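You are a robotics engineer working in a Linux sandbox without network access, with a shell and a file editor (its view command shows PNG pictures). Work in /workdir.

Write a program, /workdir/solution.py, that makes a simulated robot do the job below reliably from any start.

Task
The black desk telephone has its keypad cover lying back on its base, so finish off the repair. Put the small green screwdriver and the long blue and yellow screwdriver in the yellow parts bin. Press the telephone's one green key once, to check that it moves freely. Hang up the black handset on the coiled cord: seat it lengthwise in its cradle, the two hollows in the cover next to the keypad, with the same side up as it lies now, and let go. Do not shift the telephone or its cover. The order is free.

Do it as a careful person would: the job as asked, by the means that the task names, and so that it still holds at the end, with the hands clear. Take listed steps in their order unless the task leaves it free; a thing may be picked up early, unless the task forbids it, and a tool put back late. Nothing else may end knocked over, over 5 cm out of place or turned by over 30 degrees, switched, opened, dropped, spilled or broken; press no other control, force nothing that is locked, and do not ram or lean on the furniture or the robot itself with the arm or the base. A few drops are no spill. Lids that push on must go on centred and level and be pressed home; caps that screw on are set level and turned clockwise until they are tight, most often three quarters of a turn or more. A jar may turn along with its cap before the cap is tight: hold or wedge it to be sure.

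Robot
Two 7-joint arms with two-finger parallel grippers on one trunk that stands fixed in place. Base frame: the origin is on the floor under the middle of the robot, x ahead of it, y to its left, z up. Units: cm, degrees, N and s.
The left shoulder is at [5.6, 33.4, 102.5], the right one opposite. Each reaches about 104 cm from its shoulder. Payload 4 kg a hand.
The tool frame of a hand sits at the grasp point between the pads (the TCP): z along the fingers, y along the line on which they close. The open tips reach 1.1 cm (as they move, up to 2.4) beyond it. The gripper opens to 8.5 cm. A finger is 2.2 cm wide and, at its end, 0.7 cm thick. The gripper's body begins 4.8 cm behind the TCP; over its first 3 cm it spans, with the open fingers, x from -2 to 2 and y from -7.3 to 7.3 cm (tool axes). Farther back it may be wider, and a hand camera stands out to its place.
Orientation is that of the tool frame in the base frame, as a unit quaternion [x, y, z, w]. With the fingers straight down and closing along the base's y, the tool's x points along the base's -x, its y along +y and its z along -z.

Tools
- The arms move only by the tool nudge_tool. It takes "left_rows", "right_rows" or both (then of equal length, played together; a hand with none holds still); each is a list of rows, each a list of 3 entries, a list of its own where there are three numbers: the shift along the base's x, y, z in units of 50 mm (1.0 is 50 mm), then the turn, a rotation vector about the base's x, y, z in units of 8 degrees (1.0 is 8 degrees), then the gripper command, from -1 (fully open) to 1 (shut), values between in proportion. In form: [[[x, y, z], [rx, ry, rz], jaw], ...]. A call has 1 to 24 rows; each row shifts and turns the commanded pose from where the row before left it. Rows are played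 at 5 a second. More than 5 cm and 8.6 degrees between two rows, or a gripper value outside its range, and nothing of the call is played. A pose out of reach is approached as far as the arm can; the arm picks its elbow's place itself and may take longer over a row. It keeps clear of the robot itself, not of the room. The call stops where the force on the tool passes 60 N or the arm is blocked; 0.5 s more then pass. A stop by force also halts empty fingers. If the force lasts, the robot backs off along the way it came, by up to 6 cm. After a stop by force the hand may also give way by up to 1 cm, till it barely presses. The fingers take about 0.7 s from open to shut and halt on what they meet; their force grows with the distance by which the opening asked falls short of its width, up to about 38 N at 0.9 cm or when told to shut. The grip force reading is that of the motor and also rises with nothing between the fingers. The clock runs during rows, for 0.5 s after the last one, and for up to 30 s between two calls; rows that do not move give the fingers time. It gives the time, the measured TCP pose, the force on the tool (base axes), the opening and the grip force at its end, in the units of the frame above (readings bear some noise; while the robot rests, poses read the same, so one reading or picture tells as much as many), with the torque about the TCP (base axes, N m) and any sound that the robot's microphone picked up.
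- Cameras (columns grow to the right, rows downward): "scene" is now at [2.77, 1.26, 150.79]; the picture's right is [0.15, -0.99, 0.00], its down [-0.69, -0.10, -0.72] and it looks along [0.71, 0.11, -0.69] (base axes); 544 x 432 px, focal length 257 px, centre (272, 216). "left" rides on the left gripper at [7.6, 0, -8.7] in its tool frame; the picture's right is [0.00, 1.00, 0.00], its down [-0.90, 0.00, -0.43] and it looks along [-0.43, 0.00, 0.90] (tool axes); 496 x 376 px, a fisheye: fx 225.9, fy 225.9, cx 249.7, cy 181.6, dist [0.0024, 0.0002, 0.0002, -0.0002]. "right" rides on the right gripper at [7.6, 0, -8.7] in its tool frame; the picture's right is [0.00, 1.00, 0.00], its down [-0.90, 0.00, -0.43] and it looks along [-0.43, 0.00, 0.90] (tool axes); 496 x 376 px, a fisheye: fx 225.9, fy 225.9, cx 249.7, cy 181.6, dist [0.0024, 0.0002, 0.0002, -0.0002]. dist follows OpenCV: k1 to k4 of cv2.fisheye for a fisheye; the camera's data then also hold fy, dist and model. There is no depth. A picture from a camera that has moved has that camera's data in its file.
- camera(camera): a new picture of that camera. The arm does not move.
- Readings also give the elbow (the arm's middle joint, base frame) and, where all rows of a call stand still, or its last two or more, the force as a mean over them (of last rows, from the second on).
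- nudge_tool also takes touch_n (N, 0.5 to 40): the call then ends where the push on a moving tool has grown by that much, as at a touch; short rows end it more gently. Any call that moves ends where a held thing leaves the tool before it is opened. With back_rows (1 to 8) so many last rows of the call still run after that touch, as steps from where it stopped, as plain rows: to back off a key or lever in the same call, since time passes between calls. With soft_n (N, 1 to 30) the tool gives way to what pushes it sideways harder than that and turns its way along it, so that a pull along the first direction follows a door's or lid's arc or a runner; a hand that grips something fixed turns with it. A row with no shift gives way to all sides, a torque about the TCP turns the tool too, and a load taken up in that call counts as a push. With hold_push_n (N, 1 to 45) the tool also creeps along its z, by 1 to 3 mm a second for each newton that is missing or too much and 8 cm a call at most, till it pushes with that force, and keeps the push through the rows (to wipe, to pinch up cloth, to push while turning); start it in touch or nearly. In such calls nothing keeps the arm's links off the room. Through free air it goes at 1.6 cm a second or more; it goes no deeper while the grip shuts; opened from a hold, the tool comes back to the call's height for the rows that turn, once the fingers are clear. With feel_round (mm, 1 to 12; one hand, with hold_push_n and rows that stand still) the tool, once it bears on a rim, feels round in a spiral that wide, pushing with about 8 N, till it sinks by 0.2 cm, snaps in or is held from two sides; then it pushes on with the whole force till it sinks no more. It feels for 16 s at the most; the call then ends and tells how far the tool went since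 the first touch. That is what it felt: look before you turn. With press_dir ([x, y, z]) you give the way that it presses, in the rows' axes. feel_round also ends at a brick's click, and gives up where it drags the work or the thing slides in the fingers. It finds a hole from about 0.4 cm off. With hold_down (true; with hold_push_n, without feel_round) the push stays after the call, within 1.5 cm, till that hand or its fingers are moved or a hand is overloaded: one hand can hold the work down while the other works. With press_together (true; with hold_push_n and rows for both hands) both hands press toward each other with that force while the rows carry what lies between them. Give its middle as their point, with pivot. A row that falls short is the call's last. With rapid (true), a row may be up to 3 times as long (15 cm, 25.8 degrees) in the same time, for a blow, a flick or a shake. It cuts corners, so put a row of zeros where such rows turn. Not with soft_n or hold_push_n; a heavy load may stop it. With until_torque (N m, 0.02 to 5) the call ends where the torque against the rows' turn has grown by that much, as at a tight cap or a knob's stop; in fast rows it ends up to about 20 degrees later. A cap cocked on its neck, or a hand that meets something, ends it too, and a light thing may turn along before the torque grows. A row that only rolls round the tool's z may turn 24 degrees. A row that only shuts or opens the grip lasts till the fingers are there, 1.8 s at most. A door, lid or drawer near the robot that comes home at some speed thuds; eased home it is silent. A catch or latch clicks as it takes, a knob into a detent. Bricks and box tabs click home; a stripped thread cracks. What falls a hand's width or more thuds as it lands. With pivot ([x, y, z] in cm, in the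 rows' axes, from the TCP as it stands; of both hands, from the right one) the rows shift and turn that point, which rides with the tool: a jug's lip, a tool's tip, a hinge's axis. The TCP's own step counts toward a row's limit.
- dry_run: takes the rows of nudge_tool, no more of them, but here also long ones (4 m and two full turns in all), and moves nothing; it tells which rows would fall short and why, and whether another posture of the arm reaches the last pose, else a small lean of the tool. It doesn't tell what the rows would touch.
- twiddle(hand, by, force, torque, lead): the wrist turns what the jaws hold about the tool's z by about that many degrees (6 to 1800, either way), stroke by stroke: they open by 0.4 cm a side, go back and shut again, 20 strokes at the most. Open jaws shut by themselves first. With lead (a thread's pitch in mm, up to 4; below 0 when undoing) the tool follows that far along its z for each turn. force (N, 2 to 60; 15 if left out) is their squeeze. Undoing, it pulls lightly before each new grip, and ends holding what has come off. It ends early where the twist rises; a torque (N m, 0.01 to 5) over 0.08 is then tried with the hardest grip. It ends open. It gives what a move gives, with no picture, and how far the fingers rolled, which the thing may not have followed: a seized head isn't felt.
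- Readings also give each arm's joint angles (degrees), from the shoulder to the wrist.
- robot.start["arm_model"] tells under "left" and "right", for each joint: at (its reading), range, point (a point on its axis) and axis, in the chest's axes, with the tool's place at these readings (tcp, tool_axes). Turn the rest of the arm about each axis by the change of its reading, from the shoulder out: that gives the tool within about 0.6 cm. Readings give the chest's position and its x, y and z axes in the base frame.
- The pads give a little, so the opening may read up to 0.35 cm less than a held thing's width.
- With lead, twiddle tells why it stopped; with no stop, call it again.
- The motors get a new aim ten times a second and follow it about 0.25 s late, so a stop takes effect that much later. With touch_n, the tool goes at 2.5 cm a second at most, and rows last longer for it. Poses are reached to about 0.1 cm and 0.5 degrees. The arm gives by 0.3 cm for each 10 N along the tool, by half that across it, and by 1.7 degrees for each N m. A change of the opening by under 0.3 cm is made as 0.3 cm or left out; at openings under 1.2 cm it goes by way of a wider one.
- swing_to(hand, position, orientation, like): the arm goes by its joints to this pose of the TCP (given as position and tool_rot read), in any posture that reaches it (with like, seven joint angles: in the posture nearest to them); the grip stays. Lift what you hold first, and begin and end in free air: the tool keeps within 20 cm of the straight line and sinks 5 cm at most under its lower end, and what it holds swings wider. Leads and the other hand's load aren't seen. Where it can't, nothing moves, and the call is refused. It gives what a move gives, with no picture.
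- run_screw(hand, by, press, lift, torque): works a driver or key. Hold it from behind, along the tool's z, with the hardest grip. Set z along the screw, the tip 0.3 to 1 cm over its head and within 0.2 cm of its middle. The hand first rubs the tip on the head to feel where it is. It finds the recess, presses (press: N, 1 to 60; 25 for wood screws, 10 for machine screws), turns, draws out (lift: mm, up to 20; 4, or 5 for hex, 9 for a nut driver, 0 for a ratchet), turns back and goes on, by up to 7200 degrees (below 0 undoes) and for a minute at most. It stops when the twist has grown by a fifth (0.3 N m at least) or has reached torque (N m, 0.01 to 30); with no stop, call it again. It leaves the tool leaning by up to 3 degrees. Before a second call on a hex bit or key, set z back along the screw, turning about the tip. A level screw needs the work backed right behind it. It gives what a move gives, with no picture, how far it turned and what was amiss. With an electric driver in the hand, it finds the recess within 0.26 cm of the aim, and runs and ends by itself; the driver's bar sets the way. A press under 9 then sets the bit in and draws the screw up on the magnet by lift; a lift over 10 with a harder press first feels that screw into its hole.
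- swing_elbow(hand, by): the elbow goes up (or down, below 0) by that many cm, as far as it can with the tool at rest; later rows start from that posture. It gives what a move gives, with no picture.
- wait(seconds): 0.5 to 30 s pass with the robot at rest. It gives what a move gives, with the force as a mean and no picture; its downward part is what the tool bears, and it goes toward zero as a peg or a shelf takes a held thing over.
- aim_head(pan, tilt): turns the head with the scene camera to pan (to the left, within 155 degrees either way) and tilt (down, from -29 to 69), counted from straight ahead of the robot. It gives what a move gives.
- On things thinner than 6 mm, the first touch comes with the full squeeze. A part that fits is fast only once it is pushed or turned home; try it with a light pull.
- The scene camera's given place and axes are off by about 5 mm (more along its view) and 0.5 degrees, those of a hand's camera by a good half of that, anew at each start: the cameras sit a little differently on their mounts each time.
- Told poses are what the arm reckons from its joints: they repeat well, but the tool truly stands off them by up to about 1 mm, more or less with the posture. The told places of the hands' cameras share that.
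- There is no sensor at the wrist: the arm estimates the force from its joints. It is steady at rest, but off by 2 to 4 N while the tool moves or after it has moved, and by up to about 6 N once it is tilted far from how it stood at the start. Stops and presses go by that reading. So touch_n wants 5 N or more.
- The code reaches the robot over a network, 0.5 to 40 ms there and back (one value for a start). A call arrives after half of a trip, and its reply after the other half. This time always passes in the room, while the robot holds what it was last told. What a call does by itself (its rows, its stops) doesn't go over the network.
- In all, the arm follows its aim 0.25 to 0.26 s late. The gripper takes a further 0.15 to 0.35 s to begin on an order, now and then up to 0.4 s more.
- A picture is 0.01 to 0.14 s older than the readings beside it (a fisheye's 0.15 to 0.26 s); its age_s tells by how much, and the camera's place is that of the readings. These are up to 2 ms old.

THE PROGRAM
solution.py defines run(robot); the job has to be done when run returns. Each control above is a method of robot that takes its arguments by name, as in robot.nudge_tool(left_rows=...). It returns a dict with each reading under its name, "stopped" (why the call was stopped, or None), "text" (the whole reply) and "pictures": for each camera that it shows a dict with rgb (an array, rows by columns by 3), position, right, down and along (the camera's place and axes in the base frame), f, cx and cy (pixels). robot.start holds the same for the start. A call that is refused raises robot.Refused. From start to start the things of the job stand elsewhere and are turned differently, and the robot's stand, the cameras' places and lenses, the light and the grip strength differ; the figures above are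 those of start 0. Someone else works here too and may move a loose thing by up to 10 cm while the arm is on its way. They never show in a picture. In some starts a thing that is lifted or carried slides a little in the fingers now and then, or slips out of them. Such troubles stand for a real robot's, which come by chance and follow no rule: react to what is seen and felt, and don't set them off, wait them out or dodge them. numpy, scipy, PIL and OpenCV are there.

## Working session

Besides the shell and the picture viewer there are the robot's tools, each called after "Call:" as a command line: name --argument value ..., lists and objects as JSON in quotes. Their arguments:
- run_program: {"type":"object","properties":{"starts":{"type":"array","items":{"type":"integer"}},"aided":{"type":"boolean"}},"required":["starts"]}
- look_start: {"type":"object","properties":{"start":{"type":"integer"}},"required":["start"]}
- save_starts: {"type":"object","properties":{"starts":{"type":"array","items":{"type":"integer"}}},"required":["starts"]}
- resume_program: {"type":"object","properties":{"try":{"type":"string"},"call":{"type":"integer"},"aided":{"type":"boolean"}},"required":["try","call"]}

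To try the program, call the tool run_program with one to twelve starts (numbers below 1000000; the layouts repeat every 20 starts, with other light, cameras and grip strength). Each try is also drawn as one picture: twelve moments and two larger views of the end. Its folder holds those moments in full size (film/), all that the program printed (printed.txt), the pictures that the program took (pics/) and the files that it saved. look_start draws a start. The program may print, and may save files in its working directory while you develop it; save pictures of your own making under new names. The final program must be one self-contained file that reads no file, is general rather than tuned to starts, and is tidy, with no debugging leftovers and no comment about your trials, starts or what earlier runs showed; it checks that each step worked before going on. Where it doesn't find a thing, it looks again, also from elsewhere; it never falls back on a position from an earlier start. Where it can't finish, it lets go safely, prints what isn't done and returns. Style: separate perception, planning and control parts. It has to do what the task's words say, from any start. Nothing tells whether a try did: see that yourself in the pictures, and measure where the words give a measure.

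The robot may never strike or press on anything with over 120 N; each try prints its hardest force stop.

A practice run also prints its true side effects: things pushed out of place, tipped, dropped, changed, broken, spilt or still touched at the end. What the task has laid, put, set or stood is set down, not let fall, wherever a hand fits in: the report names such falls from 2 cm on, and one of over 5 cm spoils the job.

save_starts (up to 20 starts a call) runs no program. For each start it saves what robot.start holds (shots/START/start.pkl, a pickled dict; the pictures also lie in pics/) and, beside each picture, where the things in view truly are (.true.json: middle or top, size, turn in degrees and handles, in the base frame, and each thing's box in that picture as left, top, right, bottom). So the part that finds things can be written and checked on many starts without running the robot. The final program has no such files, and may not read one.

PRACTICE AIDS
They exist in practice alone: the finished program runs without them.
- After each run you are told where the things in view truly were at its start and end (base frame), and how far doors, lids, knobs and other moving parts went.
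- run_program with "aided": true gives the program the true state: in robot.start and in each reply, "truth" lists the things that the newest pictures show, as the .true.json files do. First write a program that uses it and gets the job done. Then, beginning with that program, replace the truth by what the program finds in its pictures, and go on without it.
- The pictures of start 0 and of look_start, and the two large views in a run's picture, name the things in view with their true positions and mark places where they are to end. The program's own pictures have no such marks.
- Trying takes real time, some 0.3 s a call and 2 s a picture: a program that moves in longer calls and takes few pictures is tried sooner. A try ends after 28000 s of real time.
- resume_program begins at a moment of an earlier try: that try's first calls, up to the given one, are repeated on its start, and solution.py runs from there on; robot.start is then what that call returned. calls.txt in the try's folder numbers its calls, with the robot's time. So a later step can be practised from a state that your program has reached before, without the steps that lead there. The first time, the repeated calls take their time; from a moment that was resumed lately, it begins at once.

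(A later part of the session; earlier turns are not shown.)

```bash
cd /workdir && cat src/d_planning.py
```

```text
# ======================================================================================
# Planning: pure geometry, from the poses of things to poses of the hands
# ======================================================================================

APPROACH = 8.0  # from this height a hand goes straight down onto the table
OVER_RIM = BIN.HEIGHT + 1.0  # and from this one into the bin
SWING_LEVEL = TABLE + 19.0  # empty hands travel above this
RELEASE_GAP = 1.6
DEEPEST_BITE = 1.3


def penalty(margin, wanted, least=0.0):
    """0 for an ample margin, rising to 1 at the least one and infinite below that."""
    return np.where(margin < least, np.inf, np.clip((wanted - margin) / (wanted - least), 0, None) ** 2)


def lowest(poses, points):
    return (poses[..., 2, :3] @ points.T).min(-1) + poses[..., 2, 3]


class Reach:
    """An arm's postures with the elbow at its highest."""
    UPPER_ARM, FOREARM, HAND, LONGEST = 42.08, 31.43, 30.95, 72.8

    def __init__(self, side, shoulder):
        self.side, self.shoulder = side, np.asarray(shoulder, float)

    def solve(self, tool):
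        """The joint angles as for a right arm, and the distance from shoulder to wrist."""
        wrist = origin(tool) - self.HAND * tool[..., :3, 2] - self.shoulder
        distance = norm(wrist, axis=-1)
        azimuth = np.degrees(np.arctan2(wrist[..., 1], wrist[..., 0]))
        bend = np.arccos(np.clip((distance ** 2 - self.UPPER_ARM ** 2 - self.FOREARM ** 2)
                                 / (2 * self.UPPER_ARM * self.FOREARM), -1, 1))
        lift = np.arccos(wrist[..., 2] / distance) - np.arctan2(
            self.FOREARM * np.sin(bend), self.UPPER_ARM + self.FOREARM * np.cos(bend))
        rest = turn("y", -np.degrees(lift + bend)) @ turn("z", -azimuth) @ tool @ turn("z", 180.0)
        wrist_angles = (-np.arctan2(rest[..., 1, 2], rest[..., 0, 2]), np.arccos(np.clip(rest[..., 2, 2], -1, 1)),
                        -np.arctan2(rest[..., 2, 1], -rest[..., 2, 0]))
        return np.degrees(np.stack([np.radians(azimuth), lift, 0 * lift, bend, *wrist_angles], -1)), distance

    def joints(self, tool):
        sign = 1 if self.side == "right" else -1
        return self.solve(tool)[0] * (sign, 1, sign, 1, sign, 1, sign)

    def strain(self, tool):
        """How near the poses are to the arm's limits; infinite beyond them."""
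        joints, distance = self.solve(tool)
        return (penalty(self.LONGEST - distance, 2.0) + penalty(distance - 35.0, 5.0)
                + penalty(113.0 - joints[..., 5], 6.0) + penalty(joints[..., 5] - 20.0, 15.0)
                + penalty(100.0 - np.abs(joints[..., 4]), 20.0) + penalty(166.0 - np.abs(joints[..., 6]), 15.0))

    def strain_from_above(self, tool, height=APPROACH):
        return np.maximum(self.strain(tool), self.strain(shift(z=height) @ tool))

    def outward(self, point):
        return np.degrees(np.arctan2(point[1] - self.shoulder[1], point[0] - self.shoulder[0]))

    def raised(self, tool, level=SWING_LEVEL, points=hand_points(WIDE_OPEN)):
        """The pose above a tool pose at which the points clear a level, leaning as the reach calls for."""
        leans = np.arange(-20.0, 41.0, 2.0)
        frame = shift(*origin(tool)) @ turn("z", self.outward(origin(tool)))
        options = frame @ turn("y", -leans) @ inv(frame) @ tool
        options = shift(z=np.maximum(level - lowest(options, points), 0)) @ options
        excess = np.maximum(self.solve(options)[1] - self.LONGEST, 0)
        return options[np.argmin(np.minimum(self.strain(options), 8.0) + excess + np.abs(leans) / 20)]

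    def tilt_and_spin(self, tool):
        """An orientation as a tilt from the vertical and a spin that counts the wrist's winding."""
        across = np.cross((0, 0, -1), tool[:3, 2])
        tilt = across / max(norm(across), 1e-9) * np.arccos(np.clip(-tool[2, 2], -1, 1))
        spin = heading(Rotation.from_rotvec(-tilt).as_matrix() @ tool[:3, :3])
        wound = self.solve(tool)[0][[0, 4, 6]].sum()
        return np.r_[np.degrees(tilt), wound + wrapped(spin - wound)]

    def path(self, start, goal, step):
        """Poses on a straight line, eased at both ends and turning the way the wrist can go."""
        a, b = (np.r_[origin(pose), self.tilt_and_spin(pose)] for pose in (start, goal))
        if apart(start, goal)[1] < 20:
            b[6] = a[6] + wrapped(b[6] - a[6])
        strides = max(norm(b[:3] - a[:3]) / step, (norm(b[3:6] - a[3:6]) + abs(b[6] - a[6])) / 7.0)
        shares = np.linspace(0, 1, int(1.3 * strides) + 2)
        shares -= 0.3 * np.sin(2 * np.pi * shares) / (2 * np.pi)
        return np.array([twist(v[:6]) @ tool_pose((0, 0, 0), v[6]) for v in a + np.outer(shares, b - a)])


class Obstacles:
    """What stands on the table: the known things as boxes, and the clutter."""

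    def __init__(self, scene, *left_out):
        self.boxes = [(inv(pose @ shift(*np.add(low, high) / 2)), np.subtract(high, low) / 2)
                      for solid, pose in scene.poses.items() if solid not in left_out for low, high in solid.boxes]
        self.clutter = scene.clutter

    def gap(self, points):
        """The least distance to the boxes, for each set of points."""
        least = np.full(points.shape[:-2], np.inf)
        for frame, size in self.boxes:
            beyond = np.abs(mapped(frame, points)) - size
            distance = norm(np.maximum(beyond, 0), axis=-1) + np.minimum(beyond.max(-1), 0)
            least = np.minimum(least, distance.min(-1))
        return least

    def cost(self, points, wanted=1.0):
        overlap = (self.clutter.top(points) - points[..., 2]).max(-1)
        return 2 * penalty(self.gap(points), wanted, 0.1) + 0.4 * np.clip(overlap, 0, 3)


# ---- looking and pressing ----


def plan_view(reaches, parked, target, obstacles, distance=30.0, swivel=0.0):
    """A hand and a pose, above the swing level, from which its camera looks steeply down at a point."""
    best = (np.inf, None, None)
    around, lean, roll = combinations(np.arange(-90, 91, 15), np.arange(10, 71, 5), np.arange(-30, 31, 10))
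    for reach in reaches:
        cameras = tool_pose(target, reach.outward(target) + around, lean, roll) @ CAMERA_MOUNT
        cameras[:, :3, 3] = target - distance * cameras[:, :3, 2]
        tools = cameras @ inv(CAMERA_MOUNT)
        tools[:, 2, 3] += np.maximum(SWING_LEVEL - lowest(tools, hand_points(WIDE_OPEN)), 0)
        sight_lines = np.linspace(target + (0, 0, 1), origin(tools @ CAMERA_MOUNT), 12, axis=1)
        slant = np.degrees(np.arccos(np.clip(-cameras[:, 2, 2], -1, 1)))
        cost = (reach.strain(tools) + (slant / 25) ** 2 + np.abs(around - swivel) / 45 + np.abs(roll) / 100
                + np.clip(3.0 - obstacles.gap(sight_lines), 0, 6) + 0.6 * (reach.side in parked))
        if cost.min() < best[0]:
            best = (cost.min(), reach.side, tools[np.argmin(cost)])
    return best[1:]


def plan_search(scene, solid):
    """Spots to look at for a thing: where it was last seen, then from there outward over the bench."""
    fixed = [origin(scene.poses[thing])[:2] for thing in (PHONE, BIN) if thing in scene.poses]
    middle = np.mean(fixed, 0) if fixed else np.array(WORK_AREA[:2])
    spots = [middle + offset for offset in itertools.product((0, 17, -17), repeat=2)]
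    if solid in scene.poses:
        last = mapped(scene.poses[solid], [getattr(solid, "body", np.zeros((1, 3)))[:, :3].mean(0)])[0, :2]
        spots = [last] + sorted(spots, key=lambda spot: norm(spot - last))
    return [np.r_[spot, TABLE] for spot in spots]


def plan_press(phone, reaches, obstacles):
    """A hand and its pose, in the green key's frame, with one corner of the shut fingertips on that key."""
    yaw, lean, roll = combinations(np.arange(0, 360, 15), (20, -20), (20, -20))
    tools = tool_pose((0, 0, 0), yaw, lean, roll)
    tips = np.stack(combinations(np.linspace(-1.1, 1.1, 15), np.linspace(-0.75, 0.75, 11), finger_reach(0)), -1)
    tips = mapped(tools, tips)
    corner = tips[np.arange(len(tools)), tips[..., 2].argmin(1)]
    tools, tips = shift(*-corner.T) @ tools, tips - corner[:, None]

    # The rest of the fingertips must stay above the cover and well above the other keys.
    keys = PHONE.KEYS - (*PHONE.KEYS[0, :2], 0, 0)
    beyond = (np.abs(tips[..., None, :2] - keys[:, :2]) - keys[:, 2:] / 2).max(-1)
    over_cover = np.where(beyond[..., 0] > 0, tips[..., 2], np.inf).min(1)
    over_keys = np.where(beyond[..., 1:].min(-1) < 0.3, tips[..., 2], np.inf).min(1)
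    cost = penalty(over_cover, 0.35, 0.1) + 2 * penalty(over_keys, 2.5 * PHONE.KEY_TRAVEL, PHONE.KEY_TRAVEL)

    placed = phone @ PHONE.GREEN_KEY @ tools
    cost += obstacles.cost(mapped(placed, hand_points(0.0)))
    costs = np.array([cost + reach.strain_from_above(placed) + reach.solve(placed)[1] / 100 for reach in reaches])
    hand, best = np.unravel_index(np.argmin(costs), costs.shape)
    return (reaches[hand].side, tools[best]) if np.isfinite(costs.min()) else (None, None)


# ---- taking ----


@dataclass
class Grasp:
    """A way to take a thing; hold is the thing's pose in the tool's frame once the fingers are shut on width."""
    side: str
    tool: np.ndarray
    opening: float
    width: float
    hold: np.ndarray
    style: tuple
    cost: float

    def entering(self, opening):
        return entering(self.tool, self.width, opening)


# Pairs of how far the hand stands off the thing's middle, and the gap at the nearer pad.
PLAIN_FIT = [(0.0, 0.7)]
WIDE_FITS = [(0.0, 1.3), (0.0, 0.8)]
TIGHT_FITS = PLAIN_FIT + [(0.0, 0.4)] + [(off * sign, 0.45) for off in (0.6, 1.2, 1.8, 2.4, 3.0) for sign in (1, -1)]


def entering(tool, width, opening):
    """The pose at which fingers at this opening come as far down as they will when shut on a width."""
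    return tool @ shift(z=finger_reach(width) - finger_reach(opening))


def higher_pad(tools, opening):
    """How far down the higher of the two pads comes."""
    corners = mapped(tools, mirrored(finger_outline(opening)[:1]))[..., 2]
    return np.minimum(corners[..., :2], corners[..., 2:]).max(-1)


def plan_grasps(shape, pose, reaches, obstacles, fits):
    """The best grasp of each style (hand, place on the thing, camera's side, lean)."""
    best = {}
    flip, lean, roll = combinations((0, 180), np.arange(-42, 43, 6), (0, 4, -4, 8, -8, 14, -14))
    along = turn("z", heading(pose))
    tilted = along @ turn("x", roll) @ turn("z", flip) @ tool_pose((0, 0, 0), 0, lean)
    for (grip, width), (off, slack) in itertools.product(shape.grips.items(), fits):
        opening = width + 2 * (abs(off) + slack)
        if opening > WIDE_OPEN:
            continue
        pushed = shift(*(off * along[:3, 1])) @ pose
        spot = origin(pushed @ shift(grip))
        tools = shift(*spot) @ tilted @ shift(z=-finger_reach(width))
        room = lowest(entering(tools, width, opening), hand_points(opening)) - TABLE - 0.2
        tools = tools @ shift(z=np.minimum(room / -tools[:, 2, 2], DEEPEST_BITE))
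        entries = entering(tools, width, opening)
        cost = (3 * penalty(spot[2] - higher_pad(tools, width), min(0.7, 0.4 + width / 4), 0.15)
                + penalty(spot[2] - higher_pad(entries, opening), 0.2, -0.3)
                + 0.1 * abs(grip - next(iter(shape.grips))) + 0.4 * (lean / 30) ** 2 + 0.1 * (roll / 10) ** 2
                + 0.4 * abs(off) + (fits[0][1] - slack))
        strains = [reach.strain_from_above(tools) for reach in reaches]
        usable = np.isfinite(cost + np.min(strains, 0))
        cost[usable] += obstacles.cost(mapped(entries[usable], hand_points(opening)))
        for reach, strain in zip(reaches, strains):
            for k in np.flatnonzero(np.isfinite(cost + strain)):
                style = (reach.side, grip, int(flip[k]), int(lean[k]))
                if style not in best or cost[k] + strain[k] < best[style].cost:
                    best[style] = Grasp(reach.side, tools[k], opening, width, inv(tools[k]) @ pushed,
                                        style, cost[k] + strain[k])
    return list(best.values())


def choose_grasp(grasps, onward_cost):
    """The grasp that is cheapest together with what follows it, and that total."""
    best, least = None, np.inf
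    for grasp in sorted(grasps, key=lambda grasp: grasp.cost):
        if grasp.cost < least and (total := grasp.cost + onward_cost(grasp)) < least:
            best, least = grasp, total
    return best, least


# ---- carrying and laying down ----


def plan_carry(reach, start, goal, points, obstacles):
    """The lowest way from above start to above goal on which the points of hand and load pass over everything."""
    for level in TABLE + np.arange(Clutter.HEIGHT + 1.0, OVER_RIM + 3.0):
        poses = reach.path(*(reach.raised(pose, level, points) for pose in (start, goal)), 2.5)
        poses[:, 2, 3] += np.maximum(level - lowest(poses, points), 0)
        if obstacles.gap(mapped(poses, points)).min() > 1.2:
            break
    return poses


def laid_down(shape, grasp, yaw, roll, floor):
    """Poses of a held screwdriver and of the tool, as low over a floor as the opening hand allows, and costs."""
    upright = grasp.hold @ turn("x", np.degrees(np.arctan2(grasp.hold[2, 1], -grasp.hold[2, 2])))
    things = shape.lying(0, 0, yaw, floor) @ turn("x", roll)
    tools = things @ inv(upright)
    hand = np.vstack([hand_points(grasp.width), hand_points(grasp.width + RELEASE_GAP)])
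    drop = np.maximum(floor + 0.15 - lowest(tools, hand), 0.1)
    return shift(z=drop) @ things, shift(z=drop) @ tools, penalty(1.3 - drop, 1.1) + 0.2 * (roll / 20) ** 2


@dataclass
class Placement:
    """Where the tool lets go of a thing, where that then lies, and from where the tool comes down."""
    cost: float = np.inf
    tool: np.ndarray = None
    thing: np.ndarray = None
    above: np.ndarray = None


def plan_into_bin(shape, grasp, reach, bin_pose, contents, near=None):
    """The best placement in the bin, clear of its walls and of the points of its contents."""
    yaw, roll = combinations(np.arange(0, 360, 4), np.arange(-30, 31, 5))
    things, tools, cost = laid_down(shape, grasp, yaw, roll, BIN.FLOOR)
    rod = np.vstack([shape.body[::6], shape.shaft[::-8]])
    hand = hand_points(grasp.width + RELEASE_GAP)
    radius = np.r_[rod[:, 3], np.zeros(len(hand))]
    x, y, z = np.moveaxis(np.concatenate([mapped(things, rod[:, :3]), mapped(tools, hand)], 1), -1, 0)

    # The range of shifts in the bin's frame that keep the screwdriver and the hand off the walls.
    inside, wall = z < OVER_RIM, BIN.INNER_X + 0.02 * z - radius
    left, right = np.where(inside, -wall - x, -np.inf).max(1), np.where(inside, wall - x, np.inf).min(1)
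    behind_front = inside & ((z < BIN.FRONT_HEIGHT + 1.0) | (np.abs(x + (left + right)[:, None] / 2) > 4.0))
    front = np.where(behind_front, radius - BIN.INNER_Y - y, -np.inf).max(1)
    back = np.where(inside, np.where(radius > 0, BIN.INNER_Y - radius, BIN.LEDGE_Y) - y, np.inf).min(1)
    spare_x, spare_y = np.minimum((right - left) / 2, 1.2), np.minimum((back - front) / 2, 1.2)
    cost = cost + 3 * penalty(spare_x, 1.0, 0.2) + 3 * penalty(spare_y, 0.9, 0.2)

    k, share_x, share_y = combinations(np.flatnonzero(np.isfinite(cost)), (0, 0.5, 1), (0, 0.5, 1))
    if not len(k):
        return Placement()
    spots = shift((left + spare_x)[k] + share_x * (right - left - 2 * spare_x)[k],
                  (front + spare_y)[k] + share_y * (back - front - 2 * spare_y)[k])
    things, tools = bin_pose @ spots @ things[k], bin_pose @ spots @ tools[k]
    cost = cost[k] + reach.strain_from_above(tools, OVER_RIM)
    if len(contents):
        fingertips = mirrored(finger_outline(grasp.width + RELEASE_GAP)[1:2])
        low = np.concatenate([mapped(things, rod[:, :3]), mapped(tools, fingertips)], 1)
        cost += 1.5 * penalty(norm(low[:, :, None, :2] - contents[:, :2], axis=-1).min((1, 2)), 2.5)
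    if near is not None:
        cost += 0.03 * norm(origin(tools) - origin(near), axis=1) + 0.6 * rotation_of(inv(near) @ tools).magnitude()
    best = np.argmin(cost)

    # On its way in, the screwdriver has to pass the ledge of the back wall.
    overhang = (mapped(inv(bin_pose) @ things[best], rod[:, :3])[:, 1] + rod[:, 3]).max() - BIN.LEDGE_Y
    sidestep = shift(*(-max(overhang + 0.7, 0.0) * bin_pose[:3, 1]))
    return Placement(cost[best], tools[best], things[best], sidestep @ shift(z=OVER_RIM) @ tools[best])


def plan_onto_table(shape, grasp, reach, obstacles, anchor, onward_cost):
    """The best placement on the bare table around an anchor, counting what it costs to go on from there."""
    yaw, roll = combinations(np.arange(0, 360, 15), (0, 10, -10, 20, -20))
    things, tools, cost = laid_down(shape, grasp, yaw, roll, TABLE)
    spots = plane_grid(shift(*anchor[:2]), 36.0, 2.0).reshape(-1, 3)
    spots = spots[obstacles.clutter.room(spots) > 1.0]
    spot, k = combinations(np.arange(len(spots)), np.flatnonzero(np.isfinite(cost)))
    things, tools = shift(*spots[spot].T) @ things[k], shift(*spots[spot].T) @ tools[k]
    cost = (cost[k] + reach.strain_from_above(tools) + 0.02 * norm(spots[spot] - anchor, axis=1)
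            + penalty(obstacles.clutter.room(mapped(things, shape.body[::4, :3])).min(1), 4.0, 2.0)
            + penalty(obstacles.clutter.room(mapped(things, shape.shaft[::4, :3])).min(1), 1.5, 0.2))
    best = Placement()
    for way in np.unique(yaw):
        options = np.flatnonzero((yaw[k] == way) & np.isfinite(cost))
        if not len(options):
            continue
        points = np.concatenate([mapped(things[options], shape.edges),
                                 mapped(tools[options], hand_points(grasp.width + RELEASE_GAP))], 1)
        totals = cost[options] + obstacles.cost(points, 3.0)
        option, total = options[np.argmin(totals)], totals.min()
        lying = shape.lying(*origin(things[option])[:2], way)
        if total < best.cost and (total := total + onward_cost(lying)) < best.cost:
            best = Placement(total, tools[option], lying, shift(z=APPROACH) @ tools[option])
    return best


def plan_onto_cradle(grasp, reach, phone, obstacles):
    """The handset's placement; turning it the long way round would draw its cord over the keys."""
    thing = phone @ PHONE.CRADLE
    tool = thing @ inv(grasp.hold)
    spin = reach.tilt_and_spin(tool)[3] - reach.tilt_and_spin(grasp.tool)[3]
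    hand = mapped(tool, hand_points(grasp.width + RELEASE_GAP))
    cost = reach.strain_from_above(tool) + obstacles.cost(hand) + 10.0 * (abs(spin) > 190.0)
    return Placement(cost, tool, thing, shift(z=APPROACH) @ tool)
```

```bash
cd /workdir && cat src/e_control.py src/f_job.py
```

```text
# ======================================================================================
# Control: the moves of the arms
# ======================================================================================

TOUCH = 10.0


class Setback(Exception):
    """A step did not work out."""


class Arm:
    """One arm; aim is the pose that it was last told, from which its next rows count."""

    def __init__(self, robot, side, readings):
        self.robot, self.side, self.readings = robot, side, readings
        joints = readings["arm_model"][side]["point"]
        shoulder = np.array([*joints[0][:2], joints[1][2]]) @ readings["chest axes"] + readings["chest position"]
        self.reach = Reach(side, shoulder)
        self.home = tool_pose(shoulder + (20.0, -7.0 * np.sign(shoulder[1]), 15.5), 0.0)
        self.aim, self.jaw = self.pose, -1.0
        self.mount_error, self.calibrated = np.eye(4), False

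    def read(self, name):
        return np.array(self.readings[f"{self.side}_{name}"])

    @property
    def pose(self):
        return rigid(self.read("position"), Rotation.from_quat(self.read("tool_rot")))

    @property
    def width(self):
        return float(self.read("grip_width"))

    @property
    def parked(self):
        return max(apart(self.pose, self.home)) < 2.0

    def call(self, control, **arguments):
        """Runs a control and keeps its readings; returns why it was stopped, if it was."""
        try:
            self.readings.update(getattr(self.robot, control)(**arguments))
        except self.robot.Refused as refusal:
            raise Setback(f"the {self.side} arm refused a move: {refusal}") from refusal
        return self.readings["stopped"]

    def look(self):
        self.call("wait", seconds=0.5)
        view = View(self.robot.camera(camera=self.side)["pictures"][self.side], self.mount_error)
        return view.without([mapped(self.pose, piece) for piece in hand_pieces(self.width)])

    def play(self, rows, **options):
        return self.call("nudge_tool", **{f"{self.side}_rows": rows}, **options)

    def follow(self, poses, **options):
        """Plays the rows from the aim through these poses; returns whether they all ran."""
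        rows = [[list((origin(b) - origin(a)) / 5.0), list(rotation_of(b @ inv(a)).as_rotvec(degrees=True) / 8.0),
                 self.jaw] for a, b in zip([self.aim, *poses], poses)]
        ran = not any(self.play(rows[first:first + 24], **options) for first in range(0, len(rows), 24))
        self.aim = poses[-1] if ran else self.pose
        return ran

    def reaches(self, poses, **options):
        """Follows the poses; returns whether the tool arrived at the last."""
        distance, angle = apart(self.pose, poses[-1]) if self.follow(poses, **options) else (np.inf, np.inf)
        if distance > 0.5 or angle > 2.5:
            self.aim = self.pose
            return False
        return True

    def travel(self, poses):
        """Follows the poses through free air, keeping the elbow up."""
        for first in range(0, len(poses), 18):
            if not self.reaches(poses[first:first + 18]):
                raise Setback(f"the {self.side} arm did not get through: {self.readings['stopped'] or 'out of reach'}")
            if len(poses) > 9 and abs(self.read("joint angles")[2]) > 20.0:
                self.call("swing_elbow", hand=self.side, by=15.0)

    def glide(self, goal, step=2.5):
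        if max(apart(self.aim, goal)) > 0.02:
            self.travel(self.reach.path(self.aim, goal, step)[1:])

    def feel_toward(self, goal):
        """Moves slowly, ending at a touch; returns how far the goal is still off."""
        self.reaches(self.reach.path(self.aim, goal, 0.5)[1:], touch_n=TOUCH)
        return apart(self.pose, goal)[0]

    def press(self, pose, direction, depths, most):
        """Steps to depths along a direction, up to a push of most newtons or just past a click; returns the latter."""
        clicked, resting = False, self.read("wrist_force")
        for depth in depths:
            ran = self.follow([shift(*(depth * direction)) @ pose] * 3)
            done = clicked or not ran or (resting - self.read("wrist_force")) @ direction > most
            clicked |= "click" in self.readings["text"]
            if done:
                break
        return clicked

    def swing(self, goal):
        """Takes the empty hand through free air to a pose, into the posture with the elbow high."""
        stopped = self.call("swing_to", hand=self.side, position=list(origin(goal)),
                            orientation=list(rotation_of(goal).as_quat()), like=list(self.reach.joints(goal)))
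        self.aim = self.pose
        if stopped:
            raise Setback(f"the {self.side} arm was stopped: {stopped}")

    def set_opening(self, opening):
        jaw = float(np.clip(1.0 - 2.0 * opening / WIDE_OPEN, -1.0, 1.0))
        if jaw != self.jaw:
            self.jaw = jaw
            self.play([[[0, 0, 0], [0, 0, 0], jaw]] * 3)

    def withdraw(self, rise=APPROACH):
        """Takes the empty hand straight up and on to the swing level, and opens it there."""
        rise = min(rise, SWING_LEVEL - lowest(self.aim, hand_points(WIDE_OPEN)))
        if rise > 0.5:
            self.reaches(self.reach.path(self.aim, shift(z=rise) @ self.aim, 1.5)[1:])
            self.glide(self.reach.raised(self.aim), 3.5)
        self.set_opening(WIDE_OPEN)

    def park(self):
        if not self.parked:
            self.withdraw()
            self.swing(self.home)

    def draw_in(self):
        """From wherever the hand stands at first, straight back to its place by the shoulder."""
        self.reaches(self.reach.path(self.aim, rigid(origin(self.home), rotation_of(self.aim)), 3.5)[1:])
        self.park()


@dataclass
class Load:
    """A thing in a hand."""
    arm: Arm
    shape: Shape
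    grasp: Grasp

    @property
    def pose(self):
        return self.arm.pose @ self.grasp.hold

    @property
    def points(self):
        return np.vstack([hand_points(self.grasp.width), mapped(self.grasp.hold, self.shape.edges)])

    @property
    def gripped(self):
        return self.arm.width > 0.4 * self.grasp.width


# ======================================================================================
# The job
# ======================================================================================

ROUNDS = 4
TRIES = 4
HANDOVER_COST = 3.0  # of laying a screwdriver down on its way to the bin and taking it anew


class Job:
    def __init__(self, robot):
        self.robot, readings = robot, dict(robot.start)
        self.arms = {side: Arm(robot, side, readings) for side in ("left", "right")}
        self.reaches = [arm.reach for arm in self.arms.values()]
        self.scene = Scene()
        self.load = None
        self.failed_grasps = []
        self.key_pressed = self.hung_up = False

    # ---- looking ----

    def bring(self, side, pose):
        """Swings one hand to a pose above the bench, with the other one parked."""
        for arm in self.arms.values():
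            if arm.side != side:
                arm.park()
        arm = self.arms[side]
        arm.withdraw()
        if max(apart(arm.pose, pose)) > 1.0:
            arm.swing(pose)
        return arm

    def look_at(self, target, *solids, reaches=None, **wishes):
        """Points a hand's camera at a spot, past all but the given things; returns the arm and its picture."""
        parked = [arm.side for arm in self.arms.values() if arm.parked]
        side, pose = plan_view(reaches or self.reaches, parked, target, Obstacles(self.scene, *solids), **wishes)
        if side is None:
            raise Setback("no hand can look there")
        arm = self.bring(side, pose)
        return arm, arm.look()

    def survey(self):
        """Gets the arms out of the head camera's way and finds the large things with it."""
        for arm in self.arms.values():
            arm.draw_in()
        pan, tilt = self.robot.start["head pan, tilt"]
        for aside in (0, 20, -20):
            if aside:
                self.arms["left"].call("aim_head", pan=pan + aside, tilt=tilt)
            view = View(self.robot.camera(camera="scene")["pictures"]["scene"])
            if all([solid in self.scene.poses or self.scene.locate(view, solid) for solid in (PHONE, BIN, HANDSET)]):
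                break

    def find(self, solid):
        """Has a hand's camera look at a thing from close by, searching the bench if need be."""
        for spot in plan_search(self.scene, solid):
            for _ in range(2):
                try:
                    _, view = self.look_at(spot, solid)
                except Setback:
                    break
                shows = self.scene.locate(view, solid)
                for other in (BIN, HANDSET, BLUE, GREEN):
                    if other is not solid and self.on_table(other):
                        self.scene.locate(view, other)
                self.scene.map_clutter(view)
                if not shows:
                    break
                looked_at, spot = spot, plan_search(self.scene, solid)[0]
                if norm(spot - looked_at) < 8.0:
                    return
        raise Setback(f"the {solid.name} is not to be seen")

    def on_table(self, solid):
        return solid not in self.scene.in_bin and not (solid is HANDSET and self.hung_up)

    def measure_keypad(self, arm, view):
        mount_errors = self.scene.measure_keypad(arm.side, view)
        for side, mount_error in (mount_errors or {}).items():
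            self.arms[side].mount_error = mount_error
        return mount_errors is not None

    def calibrate(self, arm):
        """Looks at the keypad from several sides, which tells how the hand's camera sits on its mount."""
        if not arm.calibrated:
            for swivel, distance in ((-60.0, 25.0), (60.0, 25.0), (0.0, 36.0)):
                keypad = origin(self.scene.poses[PHONE] @ PHONE.KEYPAD)
                _, view = self.look_at(keypad, PHONE, reaches=[arm.reach], distance=distance, swivel=swivel)
                arm.calibrated |= self.measure_keypad(arm, view)

    def require(self, *solids):
        for solid in solids:
            if solid not in self.scene.poses:
                self.find(solid)

    # ---- taking and carrying ----

    def grasps(self, shape, pose, fits=None):
        fits = fits or (WIDE_FITS if shape is HANDSET else TIGHT_FITS)
        grasps = plan_grasps(shape, pose, self.reaches, Obstacles(self.scene, shape), fits)
        for grasp in grasps:
            grasp.cost += sum(np.less(apart(grasp.tool, failed), (0.7, 10.0)).all() for failed in self.failed_grasps)
        return grasps

    def refine(self, arm, shape, grasp):
        """The same style of grasp by a new picture, or None if the thing is no longer there."""
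        before, view = self.scene.poses[shape], arm.look()
        if not self.scene.locate(view, shape) or np.greater(apart(self.scene.poses[shape], before), (2.5, 15.0)).any():
            return None
        self.scene.locate(view, BIN)
        return next((new for new in self.grasps(shape, self.scene.poses[shape]) if new.style == grasp.style), None)

    def hover_over(self, shape, onward_cost):
        """Brings a hand straight above a thing; returns the grasp, or None if it has to be planned anew."""
        self.find(shape)
        grasp, _ = choose_grasp(self.grasps(shape, self.scene.poses[shape]), onward_cost)
        if grasp is None:
            raise Setback(f"no hand can take the {shape.name} where it lies")
        arm = self.arms[grasp.side]
        self.calibrate(arm)
        self.bring(arm.side, arm.reach.raised(grasp.tool))
        for _ in range(2):
            if (grasp := self.refine(arm, shape, grasp)) is None:
                return None
            arm.glide(shift(z=APPROACH) @ grasp.tool)
        return grasp

    def close_on(self, shape, grasp):
        """Goes down around a thing and shuts the fingers; returns whether they hold it."""
        arm, expected = self.arms[grasp.side], self.scene.poses[shape]
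        arm.set_opening(grasp.opening)
        if arm.feel_toward(grasp.entering(grasp.opening)) > 0.35:
            self.failed_grasps.append(grasp.tool)
            return False
        seen, fit = refit_lying(arm.look(), shape, expected)
        if fit < 0.5 or apart(seen, expected)[0] > 1.2:
            return False
        for opening in np.arange(grasp.opening - 1.2, grasp.width + 1.4, -1.2):
            arm.glide(grasp.entering(opening))
            arm.set_opening(opening)
        arm.glide(grasp.tool)
        arm.set_opening(0.0)
        if abs(arm.width - grasp.width) < min(0.5, 0.6 * grasp.width):
            return True
        self.failed_grasps.append(grasp.tool)
        arm.set_opening(grasp.opening)
        return False

    def pick_up(self, shape, onward_cost):
        for _ in range(TRIES):
            grasp = self.hover_over(shape, onward_cost)
            if grasp is not None and self.close_on(shape, grasp):
                break
        else:
            raise Setback(f"the fingers did not get hold of the {shape.name}")
        arm = self.arms[grasp.side]
        self.load = Load(arm, shape, grasp)
        del self.scene.poses[shape]
        arm.glide(shift(z=APPROACH) @ grasp.tool, 1.5)
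        self.look_at_load()

    def look_at_load(self):
        """Sees how the thing now sits in the fingers; returns the picture without it."""
        load = self.load
        view = load.arm.look()
        behind = self.scene.pieces(PHONE) if load.shape is HANDSET else []
        pose = fit_held(view.without(behind), load.shape, load.pose) if load.gripped else None
        if pose is None:
            raise Setback(f"the {load.shape.name} has slipped")
        load.grasp.hold = inv(load.arm.pose) @ pose
        return view.without(pieces_of(load.shape, pose))

    def carry(self, goal):
        arm = self.load.arm
        poses = plan_carry(arm.reach, arm.aim, goal, self.load.points, Obstacles(self.scene))
        arm.glide(poses[0], 2.0)
        arm.travel(poses[1:])
        arm.glide(goal, 2.0)

    def let_go(self, rise=APPROACH):
        load, self.load = self.load, None
        load.arm.set_opening(load.grasp.width + RELEASE_GAP)
        load.arm.withdraw(rise)

    def lay_on_table(self, tool):
        load = self.load
        self.carry(shift(z=APPROACH) @ tool)
        load.arm.feel_toward(tool)
        self.scene.poses[load.shape] = load.shape.lying(*origin(load.pose)[:2], heading(load.pose))
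        self.let_go()

    def recover(self):
        """After a setback: a thing still in the hand goes back to where it was taken, and the hands go up."""
        load = self.load
        if load is not None:
            with contextlib.suppress(Setback):
                if load.gripped:
                    self.lay_on_table(load.grasp.tool)
            if self.load is not None:
                self.scene.poses[load.shape] = load.shape.lying(*origin(load.pose)[:2], heading(load.pose))
                if load.gripped:
                    load.arm.feel_toward(shift(z=TABLE - lowest(load.arm.aim, load.points)) @ load.arm.aim)
                self.load = None
                load.arm.set_opening(load.grasp.width + RELEASE_GAP)
        for arm in self.arms.values():
            with contextlib.suppress(Setback):
                arm.withdraw(OVER_RIM)

    # ---- the key ----

    def press_key(self):
        self.require(PHONE)
        side, _ = plan_press(self.scene.poses[PHONE], self.reaches, Obstacles(self.scene, PHONE))
        if side is None:
            raise Setback("the green key is out of reach")
        arm = self.arms[side]
        self.calibrate(arm)
        _, on_key = plan_press(self.scene.poses[PHONE], [arm.reach], Obstacles(self.scene, PHONE))
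        if on_key is None or not arm.calibrated:
            raise Setback("the green key cannot be aimed at")

        def over_key(height):
            return self.scene.poses[PHONE] @ PHONE.GREEN_KEY @ shift(z=height) @ on_key

        self.bring(side, arm.reach.raised(over_key(0.0)))
        arm.glide(over_key(5.0))
        if not self.measure_keypad(arm, arm.look()):
            raise Setback("the keypad does not show from close by")
        arm.set_opening(0.0)
        arm.glide(over_key(0.6), 1.5)
        inward = origin(over_key(-1.0)) - origin(over_key(0.0))
        self.key_pressed = arm.press(over_key(0.0), inward, np.arange(-0.15, 1.0, 0.15), 8.0)
        arm.withdraw()
        if not self.key_pressed:
            raise Setback("the green key did not click")

    # ---- the screwdrivers ----

    def into_bin(self, shape, grasp, near=None):
        contents = np.vstack([np.empty((0, 3)), *self.scene.in_bin.values()])
        return plan_into_bin(shape, grasp, self.arms[grasp.side].reach, self.scene.poses[BIN], contents, near)

    def lower_into_bin(self, dearest):
        """Returns whether the screwdriver was laid in the bin; if not, it is still in the hand."""
        load, arm = self.load, self.load.arm
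        plan = self.into_bin(load.shape, load.grasp)
        if plan.cost > dearest:
            return False
        self.carry(plan.above)
        for _ in range(TRIES):
            view = self.look_at_load()
            if not self.scene.locate(view, BIN):
                return False
            before, plan = plan, self.into_bin(load.shape, load.grasp, plan.tool)
            if plan.cost > dearest + 1.5:
                return False
            self.carry(plan.above)
            if np.greater(apart(plan.tool, before.tool), (3.0, 15.0)).any():
                continue
            past_ledge = shift(z=APPROACH - OVER_RIM) @ plan.above
            way_in = (past_ledge, shift(z=APPROACH) @ plan.tool)
            if all(arm.feel_toward(pose) < 0.5 for pose in way_in) and arm.feel_toward(plan.tool) < 1.2:
                self.let_go(OVER_RIM)
                return True
            arm.glide(shift(z=max(origin(past_ledge)[2] - origin(arm.aim)[2], 0.0)) @ arm.aim, 1.0)
            arm.glide(past_ledge, 1.0)
            arm.glide(plan.above, 1.0)
        return False

    def hand_over(self):
        """Lays the screwdriver on the table in such a way that a new grasp gets it into the bin."""
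        load, costs = self.load, {}

        def to_bin(grasp):
            if grasp.style not in costs:
                costs[grasp.style] = self.into_bin(load.shape, grasp).cost
            return costs[grasp.style]

        plan = plan_onto_table(load.shape, load.grasp, load.arm.reach, Obstacles(self.scene),
                               origin(self.scene.poses[BIN]) * (1, 1, 0),
                               lambda lying: choose_grasp(self.grasps(load.shape, lying, PLAIN_FIT), to_bin)[1])
        if plan.tool is None:
            raise Setback(f"there is no room to lay the {load.shape.name} down")
        self.lay_on_table(plan.tool)

    def check_bin(self):
        for _ in range(2):
            _, view = self.look_at(origin(self.scene.poses[BIN]), BIN, distance=36.0)
            if self.scene.locate(view, BIN):
                self.scene.look_into_bin(view)
                self.scene.map_clutter(view)
                for shape in self.scene.in_bin:
                    self.scene.poses.pop(shape, None)
                return
            self.find(BIN)
        raise Setback("the inside of the bin is not to be seen")

    def stow(self, shape):
        self.require(PHONE, BIN)
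        if not self.scene.in_bin:
            self.check_bin()
        for attempt in range(TRIES):
            if shape in self.scene.in_bin:
                return
            dearest = HANDOVER_COST + attempt
            self.pick_up(shape, lambda grasp: min(self.into_bin(shape, grasp).cost, dearest))
            if self.lower_into_bin(dearest + 0.5):
                self.check_bin()
            else:
                self.hand_over()

    # ---- the handset ----

    def onto_cradle(self, grasp):
        reach = self.arms[grasp.side].reach
        return plan_onto_cradle(grasp, reach, self.scene.poses[PHONE], Obstacles(self.scene, HANDSET))

    def hang_up(self):
        self.require(PHONE)
        self.pick_up(HANDSET, lambda grasp: self.onto_cradle(grasp).cost)
        load, arm = self.load, self.load.arm
        for _ in range(TRIES):
            # Beside the telephone the handset stands out against the table, and the keypad shows.
            beside = shift(*(-11.0 * self.scene.poses[PHONE][:3, 0]))
            self.carry(beside @ self.onto_cradle(load.grasp).above)
            self.measure_keypad(arm, self.look_at_load())
            plan = self.onto_cradle(load.grasp)
            self.carry(plan.above)
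            if arm.feel_toward(shift(z=0.9) @ plan.tool) < 0.3:
                if arm.press(plan.tool, np.array((0, 0, -1.0)), np.arange(-0.6, 1.3, 0.2), 6.0):
                    self.hung_up = True
                    self.let_go()
                    return
            arm.glide(shift(z=APPROACH) @ arm.aim, 1.5)
        raise Setback("the handset did not settle on the hook")

    def check_cradle(self):
        _, view = self.look_at(origin(self.scene.poses[PHONE] @ PHONE.KEYPAD), PHONE, distance=28.0)
        self.hung_up = shows_hung_up(view, self.scene.poses[PHONE])

    # ---- all of it ----

    def open_steps(self):
        steps = (("press the green key", self.key_pressed, self.press_key),
                 ("put the blue screwdriver in the bin", BLUE in self.scene.in_bin, lambda: self.stow(BLUE)),
                 ("put the green screwdriver in the bin", GREEN in self.scene.in_bin, lambda: self.stow(GREEN)),
                 ("hang up the handset", self.hung_up, self.hang_up))
        return {name: step for name, done, step in steps if not done}

    def attempt(self, name, step):
        try:
            step()
        except Setback as setback:
            print(f"Could not {name}: {setback}")
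            with contextlib.suppress(Setback):
                self.recover()

    def work(self):
        self.attempt("survey the bench", self.survey)
        for _ in range(ROUNDS):
            for name, step in self.open_steps().items():
                self.attempt(name, step)
            if self.hung_up:
                self.attempt("check the cradle", self.check_cradle)
            if not self.open_steps():
                break
        for arm in self.arms.values():
            self.attempt("park an arm", arm.park)
        print("Not done: " + "; ".join(self.open_steps()) if self.open_steps() else "Done.")


def run(robot):
    Job(robot).work()
```

```bash
cd /workdir && cat dev/hooks.py dev/log.sh dev/lib.py dev/ed.py dev/plantest.py dev/mont.py; ls runs runs/011_start0 shots | head -80
```

```text
# ---- development logging (not part of the final file) ----
import time as _time, traceback as _tb, functools as _ft
_depth = [0]
def _p(*a): print("  " * _depth[0] + " ".join(str(x) for x in a), flush=True)
def _ps(p):
    if p is None: return "None"
    return "(%.2f %.2f %.2f|yaw %.1f pitch %.1f)" % (*origin(p), heading(p), -np.degrees(np.arcsin(np.clip(p[2, 0], -1, 1))))
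def _fmt(x):
    if isinstance(x, np.ndarray) and x.shape == (4, 4): return _ps(x)
    if isinstance(x, np.ndarray): return str(np.round(x, 1).tolist()) if x.size < 8 else "array%s" % (x.shape,)
    if isinstance(x, Grasp): return "Grasp%s open %.1f cost %.2f tool %s" % (x.style, x.opening, x.cost, _ps(x.tool))
    if isinstance(x, Placement): return "Placement(%.2f tool %s thing %s)" % (x.cost, _ps(x.tool), _ps(x.thing))
    if hasattr(x, "name"): return x.name
    if isinstance(x, Arm): return x.side
    if isinstance(x, tuple): return "(" + ", ".join(_fmt(y) for y in x) + ")"
    if isinstance(x, (float, np.floating)): return "%.2f" % x
    if isinstance(x, (bool, np.bool_, int, str, type(None))): return str(x)
    return type(x).__name__
def _trace(cls, name):
    f = getattr(cls, name)
    @_ft.wraps(f)
    def g(self, *a, **k):
        _p(">", name, *[_fmt(x) for x in a]); _depth[0] += 1
        try:
            r = f(self, *a, **k)
        except Setback as e:
            _depth[0] -= 1; _p("! %s: %s" % (name, e)); raise
        _depth[0] -= 1
        if r is not None: _p("<", name, _fmt(r))
        return r
    setattr(cls, name, g)
for _n, _f in list(vars(Job).items()):
    if callable(_f) and _n not in ("__init__", "on_table", "grasps", "into_bin", "onto_cradle", "open_steps", "attempt", "work", "require", "bring", "look_at"):
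        _trace(Job, _n)
_trace(Arm, "press"); _trace(Arm, "feel_toward")
_locate = Scene.locate
def _loc(self, view, solid, *a, **k):
    r = _locate(self, view, solid, *a, **k)
    _p("  locate", solid.name, _ps(self.poses[solid]) if r else None); return r
Scene.locate = _loc
_mk = Scene.measure_keypad
def _mkp(self, side, view):
    r = _mk(self, side, view)
    if r: _p("  phone", _ps(self.poses[PHONE]), "keys", len(self.sightings[-1][2]), {s: np.round(np.r_[origin(m), rotation_of(m).as_rotvec(degrees=True)], 2).tolist() for s, m in r.items()})
    return r
Scene.measure_keypad = _mkp
_lib = Scene.look_into_bin
def _libp(self, view):
    _lib(self, view); _p("  in bin", {s.name: (len(p), np.round(p.mean(0), 1).tolist()) for s, p in self.in_bin.items()})
Scene.look_into_bin = _libp
def _wrap_fn(name, show):
    f = globals()[name]
    def g(*a, **k):
        t = _time.process_time(); r = f(*a, **k); _p("  %s [%.1fs]" % (name, _time.process_time() - t), show(r, a)); return r
    globals()[name] = g
_wrap_fn("fit_held", lambda r, a: "told %s fitted %s rel %s" % (_ps(a[2]), _ps(r), None if r is None else _ps(inv(a[2]) @ r)))
_wrap_fn("plan_onto_table", lambda r, a: _fmt(r))
_lower = Job.into_bin
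def _ib(self, shape, grasp, near=None):
    r = _lower(self, shape, grasp, near)
    if self.load is not None and grasp is self.load.grasp: _p("  into_bin", _fmt(r))
    return r
Job.into_bin = _ib

class _Spy:
    def __init__(self, robot):
        self._r, self._n, self._pic = robot, 0, 0
        self.start, self.Refused = robot.start, robot.Refused
    def __getattr__(self, name):
        f = getattr(self._r, name)
        def g(**k):
            self._n += 1
            r = f(**k)
            side = k.get("hand") or ("left" if "left_rows" in k else "right" if "right_rows" in k else None)
            s = "#%d %s" % (self._n, name)
            if name == "camera": s += " " + k["camera"]
            if side:
                rows = k.get(side + "_rows")
                s += " %s t=%.0f" % (side[0].upper(), r["clock"]) + (" rows %d" % len(rows) if rows else "")
                s += " at %s F %s w %.2f" % (np.round(r[side + "_position"], 2).tolist(), np.round(r[side + "_wrist_force"], 1).tolist(), r[side + "_grip_width"])
                s += " j3 %.0f" % r[side + "_joint angles"][2]
            if r.get("stopped"): s += " STOPPED " + str(r["stopped"])
            heard = [l for l in r.get("text", "").splitlines() if "heard" in l]
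            if heard: s += " " + " ".join(heard)
            if side and r[side + "_grip_width"] < 5 and r.get("truth"):
                tool = rigid(r[side + "_position"], Rotation.from_quat(r[side + "_tool_rot"]))
                for t in r["truth"]:
                    if t["name"] in ("blue screwdriver", "green screwdriver", "telephone handset") and norm(np.subtract(t["centre"], origin(tool))) < 12:
                        s += " | %s %s span %.1f" % (t["name"][:5], np.round(mapped(inv(tool), [t["centre"]])[0], 1).tolist(), np.ptp(t["foot_top_z"]))
            if name != "wait" or heard: _p(s)
            return r
        return g

_run = run
def run(robot):
    t = _time.process_time()
    try:
        _run(_Spy(robot))
    except Exception:
        print(_tb.format_exc())
    print("cpu %.0f s" % (_time.process_time() - t))
#!/bin/bash
# log.sh run [from to]: the log without routine lines
grep -v "locate parts bin None\|locate handset None\|< feel\|> feel\|< look_at\|> look_at\|< measure\|> measure\|> refine\|> calibrate\|> close_on\|> hover\|> carry\|> let_go" /workdir/runs/$1/printed.txt | sed 's/^ *//; s/nudge_tool/nt/; s/ screwdriver//g' | cut -c1-${4:-170} | sed -n "${2:-1},${3:-400}p"
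import sys, json, time, glob, os
sys.path.insert(0,'/workdir/dev')
from PIL import Image
for _f in ('a_geometry','b_shapes','c_perception','d_planning'):
    exec(compile(open(f'/workdir/src/{_f}.py').read(),_f,'exec'))
from layouts import things
np.set_printoptions(precision=2,suppress=True,linewidth=190)
def layout(i):
    th=things(i%20); b=th['parts bin']['centre']
    B=shift(b[0],b[1],TABLE)@turn('z',-45); C=B@shift(17.71,-27.73)
    P=C@shift(5.3,1.15); blue=BLUE.lying(*origin(C@shift(17.36,5.52))[:2],-141); H=HANDSET.lying(*origin(C@shift(-20.84,3.02))[:2],-104)
    g=th.get('green screwdriver',{'centre':[79.6,20.9],'yaw':5}); G=GREEN.lying(*g['centre'][:2],g['yaw'])
    return B,P,blue,H,G
def load(path,opening=8.5,mount=None):
    d=json.load(open(path[:-4]+'.json')); d['rgb']=np.array(Image.open(path).convert('RGB'))
    v=View(d,np.eye(4) if mount is None else mount); v.raw=d['rgb']
    if v.fisheye is not None:
        v.tool=v.told@inv(CAMERA_MOUNT); v.blocked|=v.covered([mapped(v.tool,p) for p in hand_pieces(opening)])
    return v
def draw(v,items=(),masks=(),scale=1.0):
    im=cv2.resize(v.raw,None,fx=scale,fy=scale,interpolation=cv2.INTER_CUBIC); im=(255*(im/255.)**0.75).astype(np.uint8)
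    def outline(m,c):
        m=cv2.resize(m.astype(np.uint8),im.shape[1::-1],interpolation=cv2.INTER_NEAREST); im[(m>0)&(cv2.erode(m,np.ones((3,3)))==0)]=c
    outline(v.blocked,(255,0,255))
    for m in masks: outline(m,(0,255,255))
    for solid,pose in items:
        if pose is None: continue
        px=v.pixels.reshape(-1,2); k=close_by(v,solid,pose,px,2.5); m=np.zeros(len(px),bool); m[k]=solid.gaps(pose,v.eye,v.rays(px[k]))<0; outline(m.reshape(v.blocked.shape),(255,0,0))
    return im
def montage(ims,cols,out='/workdir/view/a.png'):
    h=max(i.shape[0] for i in ims); w=max(i.shape[1] for i in ims); M=np.zeros((h*((len(ims)+cols-1)//cols),w*cols,3),np.uint8)
    for k,i in enumerate(ims): M[k//cols*h:k//cols*h+i.shape[0],k%cols*w:k%cols*w+i.shape[1]]=i
    Image.fromarray(M).save(out)
def err(p,t):
    if p is None: return 'None'
    d=inv(t)@p; return '(%.2f %.2f %.2f|%.1f)'%(*origin(d),heading(d))
def edit(path, *pairs):
    s=open('/workdir/src/'+path).read()
    for a,b in pairs:
        assert s.count(a)==1,(path,a,s.count(a))
        s=s.replace(a,b)
    open('/workdir/src/'+path,'w').write(s)
def between(path,a,b,new):
    s=open('/workdir/src/'+path).read(); i=s.index(a); j=s.index(b,i); open('/workdir/src/'+path,'w').write(s[:i]+new+s[j:])
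from lib import *
reaches={'left':Reach('left',(6,33,102.5)),'right':Reach('right',(6,-33,102.5))}; RS=list(reaches.values())
M=np.load('/workdir/dev/mounts2.npz'); R='/workdir/runs/009_start2/pics/'
def L(n,o=8.5): return load(glob.glob(R+n+'_*.png')[0],o,M['left' if glob.glob(R+n+'_left.png') else 'right'])
def scene_of(i):
    sc=Scene(); sc.poses=dict(zip((BIN,PHONE,BLUE,HANDSET,GREEN),layout(2)))
    D=layout(i)[0]@inv(layout(2)[0]); sc.poses={k:D@p for k,p in sc.poses.items()}
    for n in('012','037','043','096'):
        v=L(n); v.pose=D@v.pose; v.eye=origin(v.pose); sc.map_clutter(v)
    sc.poses[GREEN]=layout(i)[4]
    return sc
if __name__=='__main__':
  sc=scene_of(2); c=sc.clutter; im=np.zeros(c.bare.shape+(3,),np.uint8); im[c.bare]=200; im[...,0][c.taken]=(60+35*c.heights[c.taken]); Image.fromarray(cv2.resize(im[::-1,::-1].transpose(1,0,2),None,fx=2,fy=2)).save('/workdir/view/a.png')
  for i in (map(int,sys.argv[1:]) if sys.argv[1:] else range(20)):
    sc=scene_of(i); B,P=sc.poses[BIN],sc.poses[PHONE]; t=time.time()
    side,k=plan_press(P,RS,Obstacles(sc,PHONE)); print(i,'press',side,reaches[side].joints(P@PHONE.GREEN_KEY@k).round(),k[:3,2],'%.1fs'%(time.time()-t))
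    contents=np.empty((0,3))
    for shape in (BLUE,GREEN):
        t=time.time(); cache={}
        def tobin(g):
            if g.style not in cache: cache[g.style]=plan_into_bin(shape,g,reaches[g.side],B,contents)
            return cache[g.style].cost
        pose=sc.poses[shape]; gs=plan_grasps(shape,pose,RS,Obstacles(sc,shape),TIGHT_FITS); g,tot=choose_grasp(gs,lambda g:min(tobin(g),3)); sc.poses.pop(shape)
        if g is None: print('   NO GRASP'); continue
        print('  ',shape.name[:4],g.style,'open %.1f cost %.2f + %.2f'%(g.opening,g.cost,tobin(g)),'%.1fs'%(time.time()-t)); t=time.time()
        if tobin(g)>3.5:
            cache={}; ch=lambda ly: choose_grasp(plan_grasps(shape,ly,RS,Obstacles(sc,shape),PLAIN_FIT),tobin)
            pl=plan_onto_table(shape,g,reaches[g.side],Obstacles(sc),origin(B)*(1,1,0),lambda ly:ch(ly)[1])
            if pl.tool is None: print('   NO RELAY'); continue
            g,tot=ch(pl.thing); loc=inv(B@shift(17.71,-27.73))@pl.thing; print('      relay cost %.2f'%pl.cost,origin(loc),round(heading(loc)),g.style,'%.2f %.2f'%(g.cost,tobin(g)),'%.1fs'%(time.time()-t))
        pl=cache[g.style]; loc=inv(B)@pl.thing; print('      in bin',origin(loc),round(heading(loc)),'side',origin(inv(B)@pl.above)-origin(inv(B)@pl.tool))
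        contents=mapped(pl.thing,shape.body[::3,:3])
    t=time.time(); gs=plan_grasps(HANDSET,sc.poses[HANDSET],RS,Obstacles(sc,HANDSET),WIDE_FITS)
    g,tot=choose_grasp(gs,lambda g:plan_onto_cradle(g,reaches[g.side],P,Obstacles(sc,HANDSET)).cost); print('   handset',g.style,g.opening,'%.2f %.2f'%(g.cost,tot),'%.1fs'%(time.time()-t))
import sys
from PIL import Image, ImageDraw
out=sys.argv[1]; cols=int(sys.argv[2]); sc=float(sys.argv[3]); fs=sys.argv[4:]
ims=[Image.open(f).convert('RGB') for f in fs]
w=int(max(i.width for i in ims)*sc); h=int(max(i.height for i in ims)*sc)
rows=(len(ims)+cols-1)//cols
m=Image.new('RGB',(w*cols,h*rows))
for k,i in enumerate(ims):
    j=i.resize((int(i.width*sc),int(i.height*sc)),Image.LANCZOS)
    ImageDraw.Draw(j).text((3,3),'/'.join(fs[k].split('/')[-3:]),fill=(255,255,0))
    m.paste(j,((k%cols)*w,(k//cols)*h))
m.save(out)
runs:
002_start5
003_start0
004_start2
005_start2
006_start5
007_start5
008_start2
009_start2
010_start2
011_start0
011_start1
011_start5
012_start1
013_start1
014_start1
015_start1
016_start1

runs/011_start0:
calls.txt
film
film.png
pics
printed.txt
solution.py

shots:
0
1
10
11
12
13
14
15
16
17
18
19
2
3
4
5
6
7
8
9
```

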